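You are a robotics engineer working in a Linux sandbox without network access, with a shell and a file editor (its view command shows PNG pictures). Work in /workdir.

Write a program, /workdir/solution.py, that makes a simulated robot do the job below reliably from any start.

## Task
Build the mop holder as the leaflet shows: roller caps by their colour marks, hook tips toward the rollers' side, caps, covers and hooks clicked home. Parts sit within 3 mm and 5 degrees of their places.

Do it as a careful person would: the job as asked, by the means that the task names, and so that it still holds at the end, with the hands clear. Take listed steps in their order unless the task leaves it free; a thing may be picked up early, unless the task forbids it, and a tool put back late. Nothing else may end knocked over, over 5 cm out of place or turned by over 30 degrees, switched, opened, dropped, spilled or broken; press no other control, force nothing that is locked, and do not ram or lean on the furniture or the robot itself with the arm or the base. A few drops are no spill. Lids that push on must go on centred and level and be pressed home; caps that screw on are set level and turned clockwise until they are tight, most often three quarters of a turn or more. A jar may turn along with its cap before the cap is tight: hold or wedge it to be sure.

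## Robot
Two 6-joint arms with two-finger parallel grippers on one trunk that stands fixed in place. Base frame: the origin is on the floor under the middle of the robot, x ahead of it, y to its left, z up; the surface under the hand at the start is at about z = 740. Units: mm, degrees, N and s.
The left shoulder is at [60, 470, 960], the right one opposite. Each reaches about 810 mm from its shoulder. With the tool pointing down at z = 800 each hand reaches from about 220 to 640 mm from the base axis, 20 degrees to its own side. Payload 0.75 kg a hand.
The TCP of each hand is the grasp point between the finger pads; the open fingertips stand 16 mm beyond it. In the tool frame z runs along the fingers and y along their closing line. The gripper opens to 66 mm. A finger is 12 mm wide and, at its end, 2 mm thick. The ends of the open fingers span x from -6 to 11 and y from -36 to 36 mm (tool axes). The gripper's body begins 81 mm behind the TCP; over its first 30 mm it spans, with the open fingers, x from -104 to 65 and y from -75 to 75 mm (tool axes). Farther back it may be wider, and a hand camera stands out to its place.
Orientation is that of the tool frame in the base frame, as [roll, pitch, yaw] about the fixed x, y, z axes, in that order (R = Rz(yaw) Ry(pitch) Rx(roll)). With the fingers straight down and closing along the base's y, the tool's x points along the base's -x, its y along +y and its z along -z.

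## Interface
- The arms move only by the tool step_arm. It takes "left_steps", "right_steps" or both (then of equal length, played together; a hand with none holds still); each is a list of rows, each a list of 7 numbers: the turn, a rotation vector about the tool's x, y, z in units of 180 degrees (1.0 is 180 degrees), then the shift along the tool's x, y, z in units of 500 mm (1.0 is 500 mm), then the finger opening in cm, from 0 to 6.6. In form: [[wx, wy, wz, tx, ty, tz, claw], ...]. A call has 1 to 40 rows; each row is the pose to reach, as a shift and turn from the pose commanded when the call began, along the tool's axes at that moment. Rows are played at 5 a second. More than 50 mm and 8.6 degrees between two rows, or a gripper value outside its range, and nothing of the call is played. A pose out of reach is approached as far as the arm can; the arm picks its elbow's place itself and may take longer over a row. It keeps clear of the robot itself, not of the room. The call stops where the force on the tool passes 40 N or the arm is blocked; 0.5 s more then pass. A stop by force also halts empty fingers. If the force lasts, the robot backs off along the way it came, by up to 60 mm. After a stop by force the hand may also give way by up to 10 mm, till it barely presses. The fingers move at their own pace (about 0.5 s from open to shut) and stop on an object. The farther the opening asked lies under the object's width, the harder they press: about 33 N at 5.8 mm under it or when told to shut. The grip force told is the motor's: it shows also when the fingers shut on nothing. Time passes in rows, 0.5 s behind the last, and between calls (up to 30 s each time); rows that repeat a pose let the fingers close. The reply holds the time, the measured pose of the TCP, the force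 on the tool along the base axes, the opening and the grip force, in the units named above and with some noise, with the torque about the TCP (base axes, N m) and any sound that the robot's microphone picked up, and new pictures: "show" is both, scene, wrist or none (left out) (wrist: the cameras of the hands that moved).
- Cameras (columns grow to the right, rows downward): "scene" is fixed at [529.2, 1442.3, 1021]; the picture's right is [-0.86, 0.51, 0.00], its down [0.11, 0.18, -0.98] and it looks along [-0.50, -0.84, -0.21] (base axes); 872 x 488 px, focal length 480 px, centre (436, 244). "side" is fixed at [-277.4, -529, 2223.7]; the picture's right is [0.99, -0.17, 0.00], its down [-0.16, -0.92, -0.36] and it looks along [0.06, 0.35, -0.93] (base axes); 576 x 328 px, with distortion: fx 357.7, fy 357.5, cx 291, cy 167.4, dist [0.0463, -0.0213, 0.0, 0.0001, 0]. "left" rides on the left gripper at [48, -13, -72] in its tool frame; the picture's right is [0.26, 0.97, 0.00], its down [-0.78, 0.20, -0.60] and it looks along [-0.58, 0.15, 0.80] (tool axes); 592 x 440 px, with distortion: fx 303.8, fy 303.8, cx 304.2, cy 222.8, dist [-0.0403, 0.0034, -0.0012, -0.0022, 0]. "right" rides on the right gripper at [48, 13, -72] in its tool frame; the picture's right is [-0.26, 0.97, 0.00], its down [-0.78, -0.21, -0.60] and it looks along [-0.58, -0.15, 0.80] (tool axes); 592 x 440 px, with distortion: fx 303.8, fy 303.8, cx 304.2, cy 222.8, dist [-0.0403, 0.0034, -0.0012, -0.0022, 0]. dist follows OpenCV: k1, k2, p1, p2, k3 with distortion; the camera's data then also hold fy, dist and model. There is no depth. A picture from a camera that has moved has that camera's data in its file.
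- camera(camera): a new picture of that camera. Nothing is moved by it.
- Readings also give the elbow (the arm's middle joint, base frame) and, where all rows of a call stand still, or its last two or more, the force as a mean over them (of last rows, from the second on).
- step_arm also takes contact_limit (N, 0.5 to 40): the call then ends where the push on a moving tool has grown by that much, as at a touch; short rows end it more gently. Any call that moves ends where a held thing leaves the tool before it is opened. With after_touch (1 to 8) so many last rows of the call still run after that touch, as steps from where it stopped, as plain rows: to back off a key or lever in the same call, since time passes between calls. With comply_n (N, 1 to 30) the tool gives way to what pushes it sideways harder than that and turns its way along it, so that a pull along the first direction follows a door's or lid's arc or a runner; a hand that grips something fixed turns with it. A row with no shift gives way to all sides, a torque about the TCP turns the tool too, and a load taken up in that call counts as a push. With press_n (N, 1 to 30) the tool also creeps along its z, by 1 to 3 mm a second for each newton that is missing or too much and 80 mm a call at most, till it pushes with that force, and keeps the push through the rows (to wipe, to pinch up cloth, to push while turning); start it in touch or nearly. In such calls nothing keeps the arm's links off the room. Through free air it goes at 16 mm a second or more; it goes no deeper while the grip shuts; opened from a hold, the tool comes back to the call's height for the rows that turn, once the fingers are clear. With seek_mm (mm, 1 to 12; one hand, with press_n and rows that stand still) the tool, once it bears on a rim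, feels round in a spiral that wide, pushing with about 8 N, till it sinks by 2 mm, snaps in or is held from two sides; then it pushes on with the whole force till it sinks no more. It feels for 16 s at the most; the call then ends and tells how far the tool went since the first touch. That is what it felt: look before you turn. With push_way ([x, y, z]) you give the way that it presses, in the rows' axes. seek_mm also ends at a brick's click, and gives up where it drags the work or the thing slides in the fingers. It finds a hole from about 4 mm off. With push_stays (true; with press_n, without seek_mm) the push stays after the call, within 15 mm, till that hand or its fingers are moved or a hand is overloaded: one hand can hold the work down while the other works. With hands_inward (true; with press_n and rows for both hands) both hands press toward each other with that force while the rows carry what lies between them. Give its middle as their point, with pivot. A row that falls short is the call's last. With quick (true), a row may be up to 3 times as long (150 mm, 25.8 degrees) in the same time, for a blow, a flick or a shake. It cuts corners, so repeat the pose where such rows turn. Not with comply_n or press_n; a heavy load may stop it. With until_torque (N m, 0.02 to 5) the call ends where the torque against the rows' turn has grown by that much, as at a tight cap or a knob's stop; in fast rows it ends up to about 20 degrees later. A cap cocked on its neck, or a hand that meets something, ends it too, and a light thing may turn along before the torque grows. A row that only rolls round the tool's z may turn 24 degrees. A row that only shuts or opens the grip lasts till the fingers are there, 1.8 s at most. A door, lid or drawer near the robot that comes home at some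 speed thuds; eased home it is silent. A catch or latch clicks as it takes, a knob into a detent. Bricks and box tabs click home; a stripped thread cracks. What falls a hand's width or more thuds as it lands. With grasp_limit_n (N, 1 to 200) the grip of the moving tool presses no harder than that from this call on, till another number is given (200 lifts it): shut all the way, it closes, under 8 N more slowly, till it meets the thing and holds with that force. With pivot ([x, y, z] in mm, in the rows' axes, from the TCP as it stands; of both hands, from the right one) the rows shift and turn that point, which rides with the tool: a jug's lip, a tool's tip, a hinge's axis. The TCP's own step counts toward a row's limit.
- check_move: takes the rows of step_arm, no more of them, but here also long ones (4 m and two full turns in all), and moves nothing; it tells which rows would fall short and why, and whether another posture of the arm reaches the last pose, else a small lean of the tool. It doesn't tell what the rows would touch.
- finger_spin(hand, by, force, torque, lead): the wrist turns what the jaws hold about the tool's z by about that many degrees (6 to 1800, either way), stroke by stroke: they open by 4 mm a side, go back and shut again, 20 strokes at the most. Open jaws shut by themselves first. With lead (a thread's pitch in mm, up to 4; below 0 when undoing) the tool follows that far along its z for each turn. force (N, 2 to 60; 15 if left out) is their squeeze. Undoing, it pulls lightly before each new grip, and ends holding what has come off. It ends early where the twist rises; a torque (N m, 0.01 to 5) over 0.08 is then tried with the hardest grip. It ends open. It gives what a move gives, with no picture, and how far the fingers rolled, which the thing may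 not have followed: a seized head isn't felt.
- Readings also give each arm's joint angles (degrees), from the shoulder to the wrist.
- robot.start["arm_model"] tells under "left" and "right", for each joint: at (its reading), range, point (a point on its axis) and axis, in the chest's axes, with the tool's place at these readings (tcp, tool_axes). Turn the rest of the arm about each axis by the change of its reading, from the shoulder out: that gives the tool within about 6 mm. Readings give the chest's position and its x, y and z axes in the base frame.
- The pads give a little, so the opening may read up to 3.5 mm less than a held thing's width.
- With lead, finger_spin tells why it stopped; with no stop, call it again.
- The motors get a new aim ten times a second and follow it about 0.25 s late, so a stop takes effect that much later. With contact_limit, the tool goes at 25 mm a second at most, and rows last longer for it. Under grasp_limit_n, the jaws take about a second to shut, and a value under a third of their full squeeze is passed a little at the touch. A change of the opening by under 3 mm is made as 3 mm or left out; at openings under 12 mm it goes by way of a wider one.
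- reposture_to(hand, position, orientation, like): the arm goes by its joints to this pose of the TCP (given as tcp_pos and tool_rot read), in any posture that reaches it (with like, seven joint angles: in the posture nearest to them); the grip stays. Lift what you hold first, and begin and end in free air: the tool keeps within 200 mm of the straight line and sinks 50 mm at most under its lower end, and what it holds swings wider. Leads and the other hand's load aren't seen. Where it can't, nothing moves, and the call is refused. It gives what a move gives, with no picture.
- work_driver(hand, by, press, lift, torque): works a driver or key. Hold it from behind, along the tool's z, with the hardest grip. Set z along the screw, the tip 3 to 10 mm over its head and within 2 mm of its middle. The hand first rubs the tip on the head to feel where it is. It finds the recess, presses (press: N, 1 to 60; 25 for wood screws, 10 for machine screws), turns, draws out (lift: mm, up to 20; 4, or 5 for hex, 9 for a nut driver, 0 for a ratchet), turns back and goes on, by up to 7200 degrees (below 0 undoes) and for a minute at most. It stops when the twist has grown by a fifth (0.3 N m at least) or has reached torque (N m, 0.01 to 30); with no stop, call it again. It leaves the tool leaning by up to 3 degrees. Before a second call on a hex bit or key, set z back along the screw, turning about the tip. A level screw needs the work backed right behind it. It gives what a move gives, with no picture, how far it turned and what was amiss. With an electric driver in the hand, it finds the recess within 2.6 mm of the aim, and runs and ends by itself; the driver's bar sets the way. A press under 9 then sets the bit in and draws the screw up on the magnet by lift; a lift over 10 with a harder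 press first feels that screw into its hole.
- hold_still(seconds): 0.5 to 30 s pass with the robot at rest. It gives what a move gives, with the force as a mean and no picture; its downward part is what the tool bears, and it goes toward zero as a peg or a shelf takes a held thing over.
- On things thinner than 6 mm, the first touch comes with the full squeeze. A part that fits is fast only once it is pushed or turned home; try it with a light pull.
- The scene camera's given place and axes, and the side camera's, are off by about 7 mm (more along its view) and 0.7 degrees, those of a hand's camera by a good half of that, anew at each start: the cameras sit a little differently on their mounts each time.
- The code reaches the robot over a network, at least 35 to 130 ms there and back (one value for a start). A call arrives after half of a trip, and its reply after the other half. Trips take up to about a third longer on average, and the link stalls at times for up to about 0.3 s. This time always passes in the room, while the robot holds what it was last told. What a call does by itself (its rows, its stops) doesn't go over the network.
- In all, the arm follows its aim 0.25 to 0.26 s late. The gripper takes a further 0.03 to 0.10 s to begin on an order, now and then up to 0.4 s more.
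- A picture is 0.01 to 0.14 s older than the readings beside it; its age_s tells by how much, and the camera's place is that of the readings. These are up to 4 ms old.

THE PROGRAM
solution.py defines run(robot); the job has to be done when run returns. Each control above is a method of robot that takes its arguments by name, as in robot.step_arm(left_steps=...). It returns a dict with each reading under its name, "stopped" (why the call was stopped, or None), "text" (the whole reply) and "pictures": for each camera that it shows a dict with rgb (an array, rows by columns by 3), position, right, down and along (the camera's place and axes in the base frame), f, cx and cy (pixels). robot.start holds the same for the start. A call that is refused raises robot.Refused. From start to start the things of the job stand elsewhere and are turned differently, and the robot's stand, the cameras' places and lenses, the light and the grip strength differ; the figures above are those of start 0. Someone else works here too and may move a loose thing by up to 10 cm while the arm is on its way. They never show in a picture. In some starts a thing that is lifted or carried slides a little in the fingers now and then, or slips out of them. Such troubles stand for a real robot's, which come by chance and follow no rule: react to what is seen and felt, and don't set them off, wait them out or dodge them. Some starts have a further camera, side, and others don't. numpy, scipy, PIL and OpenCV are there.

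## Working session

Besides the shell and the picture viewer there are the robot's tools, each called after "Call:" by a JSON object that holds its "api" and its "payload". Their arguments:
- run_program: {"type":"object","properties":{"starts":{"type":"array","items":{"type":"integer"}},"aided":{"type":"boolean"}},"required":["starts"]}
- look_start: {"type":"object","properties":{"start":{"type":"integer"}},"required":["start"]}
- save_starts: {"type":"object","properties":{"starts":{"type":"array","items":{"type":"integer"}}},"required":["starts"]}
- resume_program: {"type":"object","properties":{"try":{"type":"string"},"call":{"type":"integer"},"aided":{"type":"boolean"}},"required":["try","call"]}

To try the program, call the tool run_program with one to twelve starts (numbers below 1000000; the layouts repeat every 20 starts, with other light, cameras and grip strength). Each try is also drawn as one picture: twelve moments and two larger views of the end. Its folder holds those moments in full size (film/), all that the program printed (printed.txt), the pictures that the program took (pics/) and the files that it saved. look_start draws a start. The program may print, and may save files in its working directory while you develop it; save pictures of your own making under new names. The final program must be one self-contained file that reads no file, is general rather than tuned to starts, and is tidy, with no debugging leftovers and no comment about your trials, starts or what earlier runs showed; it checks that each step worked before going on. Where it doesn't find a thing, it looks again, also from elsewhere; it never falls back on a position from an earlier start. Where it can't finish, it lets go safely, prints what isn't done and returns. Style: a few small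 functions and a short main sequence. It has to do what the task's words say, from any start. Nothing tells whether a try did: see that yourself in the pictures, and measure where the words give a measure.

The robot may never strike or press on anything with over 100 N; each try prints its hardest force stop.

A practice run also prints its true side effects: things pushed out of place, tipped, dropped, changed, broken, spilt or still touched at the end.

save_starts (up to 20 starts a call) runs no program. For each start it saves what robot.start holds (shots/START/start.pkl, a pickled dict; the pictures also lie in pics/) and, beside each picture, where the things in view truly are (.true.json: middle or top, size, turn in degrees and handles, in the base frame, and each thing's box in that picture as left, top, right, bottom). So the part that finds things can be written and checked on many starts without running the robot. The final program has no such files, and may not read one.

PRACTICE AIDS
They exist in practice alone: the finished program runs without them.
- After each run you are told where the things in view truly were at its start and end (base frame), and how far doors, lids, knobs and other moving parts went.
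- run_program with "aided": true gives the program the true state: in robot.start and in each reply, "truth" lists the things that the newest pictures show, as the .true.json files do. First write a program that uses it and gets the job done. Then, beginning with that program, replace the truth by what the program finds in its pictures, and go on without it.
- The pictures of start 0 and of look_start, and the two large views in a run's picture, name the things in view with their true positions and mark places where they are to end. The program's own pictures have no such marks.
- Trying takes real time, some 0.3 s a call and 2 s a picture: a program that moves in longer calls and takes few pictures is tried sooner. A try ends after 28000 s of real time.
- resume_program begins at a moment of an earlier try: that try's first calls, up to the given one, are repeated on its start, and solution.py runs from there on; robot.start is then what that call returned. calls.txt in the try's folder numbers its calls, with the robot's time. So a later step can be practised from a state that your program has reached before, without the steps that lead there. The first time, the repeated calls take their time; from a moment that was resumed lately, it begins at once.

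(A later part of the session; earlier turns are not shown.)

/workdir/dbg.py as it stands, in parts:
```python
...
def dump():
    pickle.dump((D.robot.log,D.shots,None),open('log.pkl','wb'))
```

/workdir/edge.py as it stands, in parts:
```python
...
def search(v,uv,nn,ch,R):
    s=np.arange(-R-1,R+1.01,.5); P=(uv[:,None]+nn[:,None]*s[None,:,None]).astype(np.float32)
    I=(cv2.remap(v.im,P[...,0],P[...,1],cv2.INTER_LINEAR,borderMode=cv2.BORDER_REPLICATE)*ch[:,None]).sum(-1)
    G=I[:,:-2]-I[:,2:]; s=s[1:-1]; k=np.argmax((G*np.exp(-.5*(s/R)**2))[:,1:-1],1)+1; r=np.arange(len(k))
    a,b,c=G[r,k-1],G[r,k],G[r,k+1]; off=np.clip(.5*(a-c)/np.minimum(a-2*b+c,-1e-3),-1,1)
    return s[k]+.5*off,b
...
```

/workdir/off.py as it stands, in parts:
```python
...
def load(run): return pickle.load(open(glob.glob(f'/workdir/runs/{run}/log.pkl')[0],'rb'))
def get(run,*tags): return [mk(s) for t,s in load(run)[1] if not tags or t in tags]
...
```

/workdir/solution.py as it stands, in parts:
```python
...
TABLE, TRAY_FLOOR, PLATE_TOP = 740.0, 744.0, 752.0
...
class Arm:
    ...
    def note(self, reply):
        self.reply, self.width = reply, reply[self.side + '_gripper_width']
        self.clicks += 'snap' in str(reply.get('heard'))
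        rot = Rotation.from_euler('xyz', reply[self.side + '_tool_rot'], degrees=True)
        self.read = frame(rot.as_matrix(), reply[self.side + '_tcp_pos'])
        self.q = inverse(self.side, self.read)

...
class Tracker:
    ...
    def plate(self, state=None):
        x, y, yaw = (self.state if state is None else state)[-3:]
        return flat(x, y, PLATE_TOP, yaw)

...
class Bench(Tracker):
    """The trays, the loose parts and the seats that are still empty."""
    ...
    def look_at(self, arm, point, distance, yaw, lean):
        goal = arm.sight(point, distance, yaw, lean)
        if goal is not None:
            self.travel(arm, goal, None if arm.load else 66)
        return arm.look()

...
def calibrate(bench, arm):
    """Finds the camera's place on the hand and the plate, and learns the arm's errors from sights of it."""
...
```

View /workdir/v/a.png

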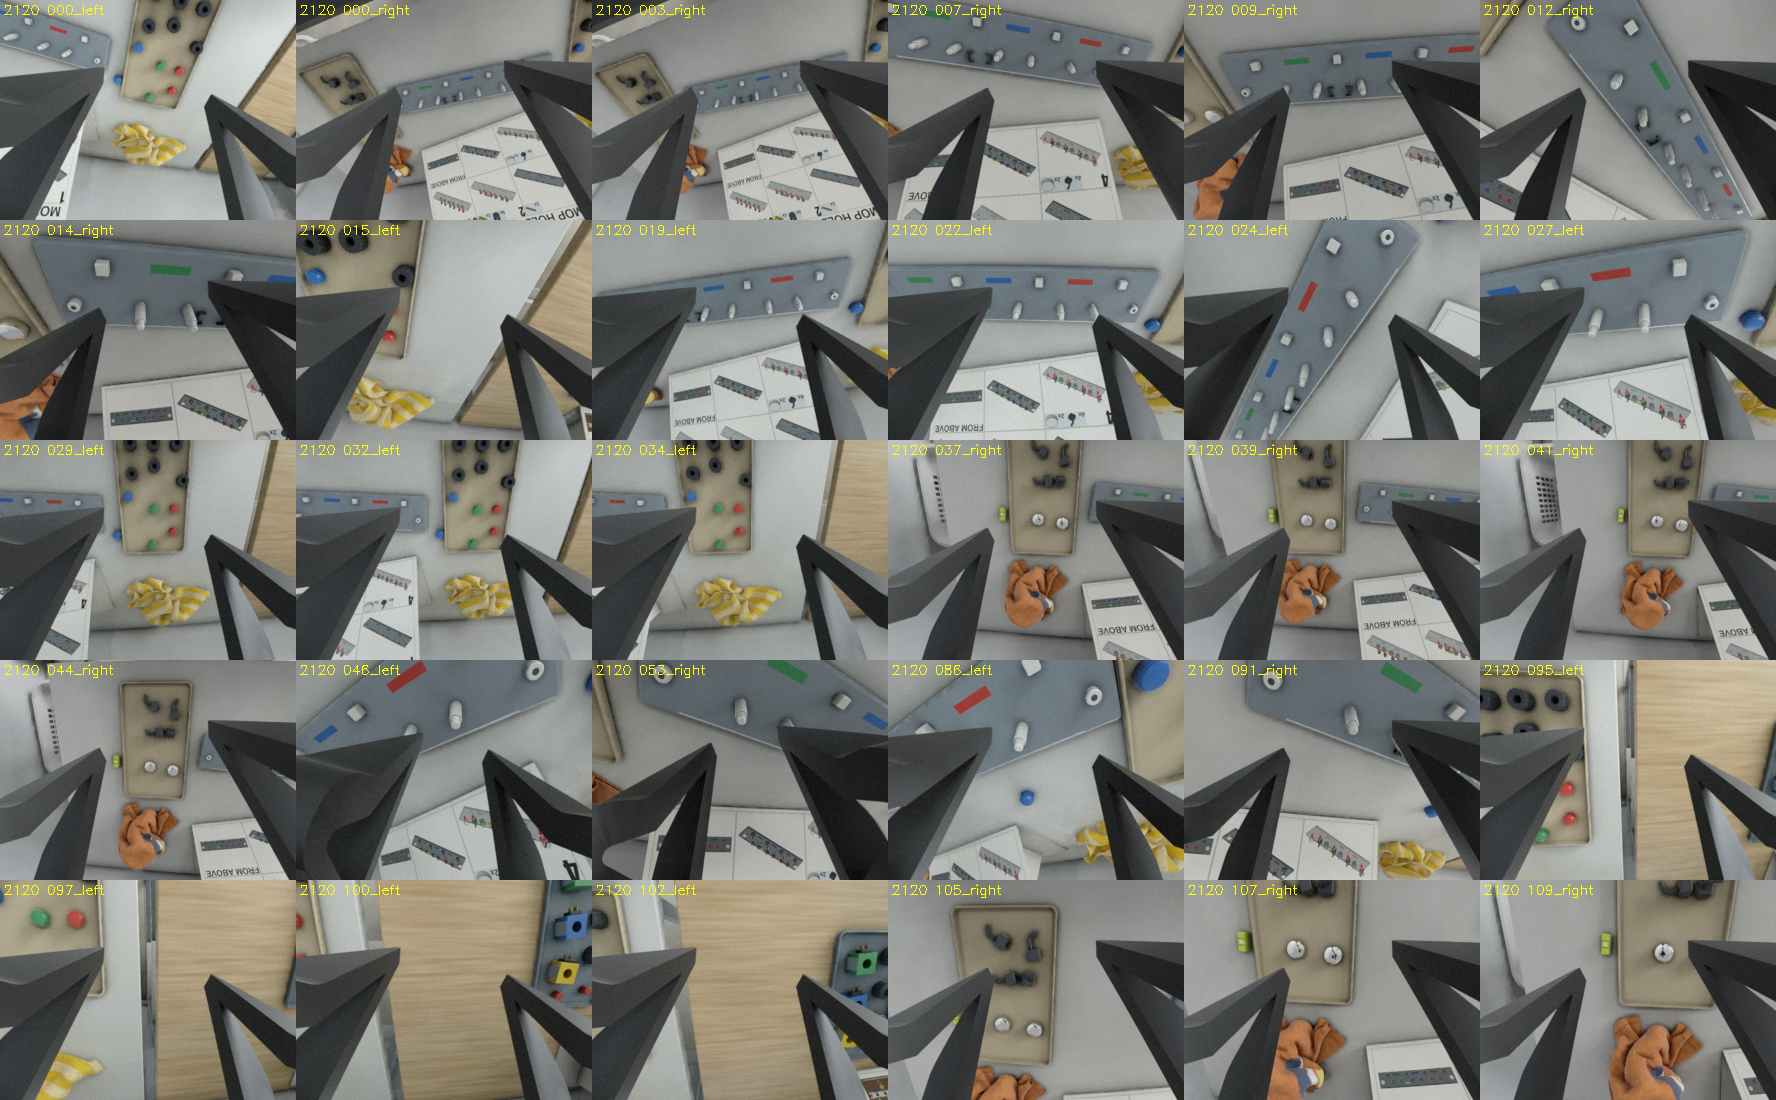

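```bash
cd /workdir && cat off.py; cat build.py; cat lg.sh; ls shots | tr '\n' ' '; python3 - <<'E'
import json,glob,os
for s in range(20):
    seen={}
    for f in glob.glob('shots/%d/**/*.true.json'%s, recursive=True):
        d=json.load(open(f))
        L=d if isinstance(d,list) else d.get('things',d)
        for t in L:
            n=t.get('name')
            if 'tray' in n or 'plate' in n: seen[(n,tuple(t.get('middle',t.get('top'))))]=t
    print(s,[(k[0][:12],k[1][:2],v.get('turn'),v.get('size')) for k,v in seen.items()])
E
```

```text
"""offline helpers: rebuild views from packs; python3 off.py RUN key key ... -> v/a.png"""
import pickle, glob, sys
from core import *
from dbg import *
class FakeArm:
    def __init__(s,p): s.p=p; s.mount=p['mount']; s.cast=p.get('cast',np.array([0,-.02])); s.side=p['side']; s.sign=1 if s.side=='left' else -1
    def pose(s,q=None,errors=None): return s.p['cam']@inv(s.mount)
def mk(p):
    if p['rgb'].ndim<3: p['rgb']=cv2.imdecode(p['rgb'],1)
    v=View(p); v.arm=FakeArm(p); v.q=p['q']; v.opening=p['opening']; v.pk=p
    a=object.__new__(Arm); a.mount=p['mount']; a.width=p['opening']; a.load=None; a.q=p['q']
    v.hidden=a.view(p).hidden; return v
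def load(run): return pickle.load(open(glob.glob(f'/workdir/runs/{run}/log.pkl')[0],'rb'))
def get(run,*tags): return [mk(s) for t,s in load(run)[1] if not tags or t in tags]
def shown(p,s=1,box=None):
    if p['rgb'].ndim<3: p['rgb']=cv2.imdecode(p['rgb'],1)
    o=cv2.resize((255*(p['rgb']/255.)**.8).astype(np.uint8),None,fx=s,fy=s,interpolation=cv2.INTER_CUBIC)
    for uv,good in p.get('fits',[]):
        for u,g in zip(uv,good): cv2.circle(o,tuple(np.round((u+.5)*s-.5).astype(int)),0 if s<2 else 1,(255,255,0) if g else (255,0,255),-1)
    return o if box is None else o[int(box[1]*s):int(box[3]*s),int(box[0]*s):int(box[2]*s)].copy()
if __name__=='__main__':
    ims=[]; S=None; s=1; box=None
    for a in sys.argv[1:]:
        if 'start' in a: S=load(a)[1]
        elif a=='z': s=2; box=(150,40,450,300)
        else:
            lo,hi=(a.split('-')+[a])[:2]
            for k,p in S:
                if int(lo)<=k<=int(hi): o=shown(p,s,box); cv2.putText(o,str(k),(4,16),0,.6,(0,255,255),2); ims.append(o)
    o=tile(ims,3 if len(ims)<10 else 4 if len(ims)<17 else 6); k=min(1,1800/o.shape[1])
    save('/workdir/v/a.png',cv2.resize(o,None,fx=k,fy=k,interpolation=cv2.INTER_AREA))
import sys,re
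final=len(sys.argv)>1
out=[]
for f in ('core.py','find.py','job.py'):
    L=[l for l in open(f).read().split('\n') if not l.endswith('#X') and not (final and l.endswith('#D'))]
    out.append('\n'.join(L).strip('\n'))
open('solution.py','w').write('\n\n\n'.join(out)+'\n')
compile(open('solution.py').read(),'solution.py','exec')
#!/bin/bash
# condensed log: lg.sh RUN [from] [to]
awk -v a=${2:-0} -v b=${3:-99999} '$1>=a && $1<=b' runs/$1/log.txt | cut -c1-${W:-200}
0 1 10 11 12 13 14 15 16 17 18 19 2 3 4 5 6 7 8 9 Traceback (most recent call last):
  File "<stdin>", line 9, in <module>
TypeError: 'NoneType' object is not iterable
```

```bash
cd /workdir && ls -R shots/0 | head -30; head -c 900 $(ls shots/0/*/*side*.true.json shots/0/*side*.true.json 2>/dev/null | head -1); grep -n '#D\|#X' core.py find.py job.py | cut -c1-190; for f in core find job; do cmp $f.py bak/${f}_052.py; done; ls runs/*/log.pkl | wc -l; df -h /workdir | tail -1; nproc
```

```text
shots/0:
pics
start.pkl

shots/0/pics:
000_left.json
000_left.png
000_left.true.json
000_right.json
000_right.png
000_right.true.json
000_scene.json
000_scene.png
000_scene.true.json
000_side.json
000_side.png
000_side.true.json
{"time_s": 0.0, "things": [{"name": "mop holder plate", "centre": [427.0, -80.0, 763.0], "size": [450.0, 90.0, 46.0], "yaw": -94.0, "tilt": 0, "foot_top_z": [740.0, 785.0], "box": [413, 122, 459, 220]}, {"name": "rubber roller", "centre": [290.0, 325.0, 756.0], "size": [28.0, 28.0, 24.0], "yaw": 90.0, "tilt": 0, "foot_top_z": [744.0, 768.0], "box": [376, 89, 384, 98]}, {"name": "rubber roller", "centre": [290.0, 275.0, 756.0], "size": [28.0, 28.0, 24.0], "yaw": 90.0, "tilt": 0, "foot_top_z": [744.0, 768.0], "box": [380, 98, 386, 107]}, {"name": "rubber roller", "centre": [290.0, 225.0, 756.0], "size":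 [28.0, 28.0, 24.0], "yaw": 90.0, "tilt": 0, "foot_top_z": [744.0, 768.0], "box": [382, 108, 390, 116]}, {"name": "rubber roller", "centre": [365.0, 342.0, 756.0], "size": [28.0, 28.0, 24.0], "yaw": 143.0, "tilt": 0, "foot_top_z": [744.0, 768.0], "box": [391, 84, 399, 92]}, {"name": "rubber core.py:15:import sys; sys.path.insert(0, '/workdir'); from dbg import *  #D
core.py:146:        self.fit, self.fill = Fit(pose), 0  #D
core.py:302:            fit.dbg = (uv, normal, gap - jac @ x, strength, good)  #D
core.py:406:        if reply.get('heard'): say('   heard', reply['heard'])  #D
core.py:436:                say('STOPPED', self.side, self.reply['stopped'], tip(self.pose()))  #D
core.py:454:            say('   REFUSED')  #D
core.py:563:        axes = np.kron(np.eye(2), held[:3, :3])  #D
core.py:570:        say('   in hand', fit.hits, *['%.2f' % f.share for f in fits], axes @ untwist(inv(held) @ self.mount @ fit.pose), 'SLID' if fit is not fits[0] else ''); note(view, fit, h
core.py:594:        say(self.side, 'mount', '%.2f' % fit.share, inv(fit.pose)[:3, 3])  #D
core.py:640:        say('   plate', fit.hits, '%.2f' % fit.share, fit.state[-3:], fit.state[-3:] - self.state[-3:]); note(view, plate=(self.plate(), list(self.placed)))  #D
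core.py:641:        note(view, fit)  #D
find.py:1:from core import *  #X
find.py:40:        self.tried = []  #D
find.py:108:        part.hole = (np.median(light[0]) + .01) / (np.median(light[1]) + .01)  #D
find.py:109:        if part.hole < .85: say('   HOLE', '%.2f' % part.hole, self.shows(part))  #D
find.py:124:            self.tried.append(part)  #D
job.py:1:from find import *  #X
job.py:94:        if goal is None or abs(wrap(heading_of(goal) - yaw)) > 1: say('   SIGHT', point, distance, yaw, lean, None if goal is None else np.array([heading_of(goal), lean_of(goal)]))
job.py:120:        note(view, *[part.fit for part in found], floor=(dict(self.trays), self.plate(), list(self.placed)))  #D
job.py:127:        say('   sees', ' '.join('%s%s(%d,%d)%d/%d%s' % (p.kind[:2], '' if upright(p.pose) else '_', *p.middle()[:2], 99 * p.fit.share, 99 * p.fill, '' if p.sure else '?') for p in
job.py:291:    say('   not there')  #D
job.py:301:        say('   pick', miss, 'RAISED' * bool(lift))  #D
job.py:304:            say('   excess', float(excess))  #D
job.py:321:    say('   MISSED')  #D
job.py:360:        say('      lower', miss, ahead, arm.reply[arm.side + '_force'])  #D
job.py:371:        say('      push', force, tip(arm.pose()) - tip(start), arm.reply[arm.side + '_force'])  #D
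job.py:386:    say('   down', height)  #D
job.py:451:        say('      wiggle', degrees, at - goal[:3, 3])  #D
job.py:463:            say('   TWISTED')  #D
job.py:470:        say('   BLOCKED')  #D
job.py:488:    say('   PRESS HOME', arm.side, height, 'lean', lean_of(goal))  #D
job.py:529:            say(arm.side, 'tray', tray[:2, 3], yaw_of(tray))  #D
job.py:557:    say(arm.side, 'holds', float(arm.width))  #D
job.py:590:        say('no move for', seat.kind)  #D
job.py:605:            say('   SEATED?', fit.hits, '%.2f' % fit.share, untwist(inv(pose) @ fit.pose)); note(view, fit)  #D
job.py:623:    say('DROPPED', way[0])  #D
job.py:636:    say(seat.kind, seat.pose[:2, 3], move.arm.side, 'cost', move.cost, 'from', move.start[:3, 3], 'to', move.end[:3, 3], 'FINAL' if move.final else '', 'lean', *[lean_of(p @ move.
job.py:659:        say('   TAKE OFF', move.cost)  #D
job.py:694:    say('   NOT HOME')  #D
job.py:708:            say('   RESULT', seat.kind, 'ok')  #D
job.py:735:    robot = Rec(robot)  #D
job.py:741:        note(bench.look_at(bench.arms[1], bench.plate()[:3, 3], 330, 0, -20), final=1)  #D
job.py:744:    finally:  #D
job.py:745:        dump()  #D
job.py:748:    dump()  #D
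126
/dev/vda        252G   15G   67G  19% /
2
```

```bash
cd /workdir && python3 - <<'E'
import json,glob,os
for s in range(20):
    seen={}
    for f in glob.glob('shots/%d/pics/*.true.json'%s):
        for t in json.load(open(f))['things']:
            n=t['name']
            if 'tray' in n or 'plate' in n: seen[(n,tuple(t['centre']))]=t
    print(s,[(k[0][:12],k[1][:2],v.get('yaw')) for k,v in seen.items()])
E
grep -h ' tray ' runs/*/log.txt | head -3
python3 - <<'E'
import glob,re,collections,numpy as np
by=collections.defaultdict(list)
for f in sorted(glob.glob('/workdir/runs/*/log.txt')):
    s=int(re.search(r'start(\d+)',f).group(1))
    for l in open(f):
        m=re.search(r'(left|right) tray (.*)',l)
        if m: by[s%20,m.group(1)].append([float(x) for x in re.findall(r'-?\d+\.?\d*',m.group(2))]+[int(l.split()[0]) if l.split()[0].isdigit() else -1])
for k in sorted(by): 
    a=np.array(by[k]); print(k,len(a),np.round(np.median(a,0)),np.round(np.ptp(a,axis=0)))
E
```

```text
0 [('mop holder p', (427.0, -80.0), -94.0)]
1 [('mop holder p', (548.0, 14.0), -100.0)]
2 [('mop holder p', (475.0, -92.0), -78.0)]
3 [('mop holder p', (491.0, -85.0), 65.0)]
4 [('mop holder p', (553.0, -15.0), 89.0)]
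5 [('mop holder p', (500.0, -80.0), -89.0)]
6 [('mop holder p', (441.0, 31.0), 91.0)]
7 [('mop holder p', (573.0, 14.0), -105.0)]
8 [('mop holder p', (458.0, 36.0), -118.0)]
9 [('mop holder p', (533.0, -81.0), -97.0)]
10 [('mop holder p', (550.0, -15.0), 78.0)]
11 [('mop holder p', (435.0, -35.0), -84.0)]
12 [('mop holder p', (474.0, 8.0), -99.0)]
13 [('mop holder p', (516.0, -27.0), -88.0)]
14 [('mop holder p', (506.0, -24.0), 51.0)]
15 [('mop holder p', (484.0, -84.0), -76.0)]
16 [('mop holder p', (541.0, -78.0), -105.0)]
17 [('mop holder p', (595.0, -73.0), -90.0)]
18 [('mop holder p', (542.0, -34.0), -94.0)]
19 [('mop holder p', (507.0, -28.0), -87.0)]
  24 left tray [443.1 265.8] 0.7
  27 right tray [ 446.2 -439.4] -6.7
  23 left tray [441.5 372.8] 8.0
(0, 'left') 4 [396. 276.   0.  32.] [0. 1. 0. 2.]
(0, 'right') 4 [ 405. -423.    0.   39.] [14.  2.  0.  7.]
(1, 'left') 7 [444. 370.   7.  25.] [5. 4. 1. 3.]
(1, 'right') 7 [ 442. -321.    4.   27.] [3. 3. 1. 3.]
(2, 'left') 5 [449. 284.   7.  25.] [2. 6. 1. 2.]
(2, 'right') 5 [ 445. -436.   -3.   28.] [3. 8. 1. 2.]
(3, 'left') 5 [442. 265.   1.  24.] [2. 1. 0. 2.]
(3, 'right') 5 [ 445. -440.   -7.   27.] [2. 2. 0. 2.]
(4, 'left') 9 [490. 339.   6.  25.] [4. 6. 1. 3.]
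(4, 'right') 9 [ 499. -378.    0.   27.] [3. 7. 2. 3.]
(5, 'left') 7 [450. 282.   1.  26.] [1. 2. 0. 1.]
(5, 'right') 7 [ 459. -458.   -1.   29.] [3. 2. 0. 1.]
(6, 'left') 6 [417. 369.  -6.  27.] [2. 5. 1. 3.]
(6, 'right') 6 [ 377. -328.   -1.   35.] [3. 3. 1. 3.]
(7, 'left') 5 [489. 372.  -0.  25.] [2. 1. 0. 3.]
(7, 'right') 5 [ 496. -329.   -0.   27.] [4. 2. 0. 3.]
(8, 'left') 8 [432. 382.  -1.  24.] [2. 3. 1. 3.]
(8, 'right') 8 [ 445. -327.    0.   26.] [ 5. 12.  2.  3.]
(9, 'left') 5 [442. 294.   1.  26.] [3. 4. 1. 1.]
(9, 'right') 5 [ 457. -435.   -1.   29.] [2. 9. 1. 1.]
(10, 'left') 6 [517. 343.   2.  26.] [2. 1. 0. 1.]
(10, 'right') 6 [ 508. -371.    1.   28.] [2. 1. 0. 1.]
(11, 'left') 7 [423. 337.   2.  25.] [2. 2. 1. 2.]
(11, 'right') 7 [ 397. -373.    1.   34.] [2. 0. 0. 2.]
(12, 'left') 3 [394. 398.   2.  31.] [3. 6. 1. 0.]
(12, 'right') 3 [ 392. -319.    1.   39.] [1. 3. 0. 0.]
(13, 'left') 3 [450. 320.   0.  26.] [2. 1. 0. 0.]
(13, 'right') 3 [ 459. -359.    3.   29.] [3. 3. 0. 1.]
(14, 'left') 9 [493. 339.   0.  26.] [3. 3. 0. 3.]
(14, 'right') 9 [ 494. -375.    0.   28.] [2. 1. 1. 3.]
(15, 'left') 5 [448. 268.   0.  26.] [3. 5. 1. 1.]
(15, 'right') 5 [ 456. -412.    1.   29.] [1. 4. 1. 1.]
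(16, 'left') 4 [457. 262.   2.  26.] [2. 1. 0. 1.]
(16, 'right') 4 [ 452. -425.    0.   29.] [2. 0. 0. 1.]
(17, 'left') 4 [498. 280.  -1.  28.] [2. 2. 1. 2.]
(17, 'right') 4 [ 501. -423.    1.   30.] [2. 2. 0. 2.]
(18, 'left') 2 [442. 338.  -0.  25.] [0. 0. 0. 2.]
(18, 'right') 2 [ 455. -372.    2.   27.] [1. 1. 0. 2.]
(19, 'left') 4 [400. 326.   0.  32.] [2. 1. 0. 1.]
(19, 'right') 4 [ 407. -372.    0.   37.] [14.  2.  0.  8.]
```

```bash
cd /workdir && cat dbg.py | head -70; sed -n 518,535p job.py; grep -n "def find_tray" -A9 find.py
```

```text
import pickle, time, numpy as np, cv2
from vis import *
np.set_printoptions(precision=1,suppress=True,linewidth=190)
class D: robot=None; shots=[]; ims={}; lines=[]; views=[]
class Rec:
    """wraps the robot and counts calls"""
    def __init__(s,robot): s.r=robot; s.start=robot.start; s.Refused=robot.Refused; s.n=0; s.log=[]; s.pics=0; D.robot=s
    def __getattr__(s,n):
        def f(**kw):
            r=getattr(s.r,n)(**kw); s.n+=1; s.pics+=n=='camera'; s.last=r
            if 'truth' in r and r['truth']: s.truth=r['truth']
            s.log.append((n,kw,{k:v for k,v in r.items() if k not in('pictures','truth')})); return r
        return f
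def say(*a):
    a=['%.1f'%x if isinstance(x,(float,np.floating)) else x for x in a]
    line='%4d '%(D.robot.n if D.robot else 0)+' '.join(map(str,a))
    if D.robot:
        with open('log.txt','a') as f: f.write(line+'\n')
def drawfit(v,fit,s=2,box=None,o=None):
    if o is None: o=cv2.resize(v.rgb,None,fx=s,fy=s,interpolation=cv2.INTER_CUBIC)
    if hasattr(fit,'dbg'):
        for p,g in zip(fit.dbg[0],fit.dbg[4]): cv2.circle(o,tuple(np.round((p+.5)*s-.5).astype(int)),0 if s==1 else 1,(255,255,0) if g else (255,0,255),-1)
    if box: o=o[box[1]*s:box[3]*s,box[0]*s:box[2]*s]
    return o
def pack(v):
    return dict(rgb=v.rgb,f=v.f,cx=v.centre[0],cy=v.centre[1],dist=v.dist,q=v.q,side=v.arm.side,opening=v.opening,mount=v.arm.mount.copy(),cam=v.camera(),cast=v.arm.cast,errors=v.arm.errors.copy())
def note(v,*fits,**extra):
    """remember a view with the fits drawn on it"""
    if not D.robot: return
    if not hasattr(v,'key'):
        v.key=D.robot.n; p=pack(v); p['rgb']=cv2.imencode('.png',v.rgb)[1]; p['fits']=[]; v.pk=p; D.shots.append((v.key,p))
    v.pk['fits']+=[(f.dbg[0].astype(np.float32),f.dbg[4]) for f in fits if hasattr(f,'dbg')]; v.pk.update(extra); v.pk['cam']=v.camera()
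def dump():
    pickle.dump((D.robot.log,D.shots,None),open('log.pkl','wb'))
    for offset, distance, turned, lean in ((60, 230, 35, 0), (130, 170, -30, -10), (130, 150, 20, 10)):
        point = apply(bench.plate(), (offset * arm.sign * np.sign(bench.plate()[1, 0]), 0, 0))
        bench.see_plate(bench.look_at(arm, point, distance, arm.heading(point) + turned * arm.sign, lean))


def find_tray_of(bench, arm):
    for x, y in product((450, 380, 520), (350, 280, 420)):
        point = np.array([x, bench.plate()[1, 3] + y * arm.sign, TABLE])
        tray = find_tray(Plan(bench.look_at(arm, point, 400, -15 * arm.sign, -25)))
        if tray is not None and tray[1, 3] * arm.sign > 0:
            bench.trays[arm.side] = tray
            say(arm.side, 'tray', tray[:2, 3], yaw_of(tray))  #D
            return
    raise Stuck('a tray was not found')


IN_TRAY = (-70, -60), (70, -60), (70, 60), (-70, 60)
ROUND_TRAY = (-100, -190), (-100, -330), (40, -330), (40, -190), (190, -120), (190, 60), (40, 160), (-90, 160)
144:def find_tray(plan):
145-    """The pose of the khaki tray in a plan."""
146-    mask = cv2.morphologyEx(np.uint8(plan.masks['khaki'] & plan.seen), cv2.MORPH_OPEN, disc(5))
147-    for contour in cv2.findContours(mask, cv2.RETR_EXTERNAL, cv2.CHAIN_APPROX_SIMPLE)[0]:
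148-        middle, size, angle = cv2.minAreaRect(np.float32(contour[:, 0, ::-1] + CORNER))
149-        if abs(max(size) - 300) < 25 and abs(min(size) - 168) < 20:
150-            return flat(*middle, TABLE, (angle + 90 * (size[0] < size[1]) + 90) % 180 - 90)
```

```bash
cd /workdir && python3 build.py && cat >> solution.py <<'E'


def run(robot):
    robot = Rec(robot)
    bench = Bench(robot)
    for arm in bench.arms[::-1]:
        calibrate(bench, arm)
    for arm in bench.arms:
        for x, y in product((510, 450, 410, 370), (350, 285, 415)):
            point = np.array([x, bench.plate()[1, 3] + y * arm.sign, TABLE])
            note(bench.look_at(arm, point, 400, -15 * arm.sign, -25), look=(x, y), plate_at=bench.state[-3:].copy())
    dump()
E
```

```text
(no output)
```

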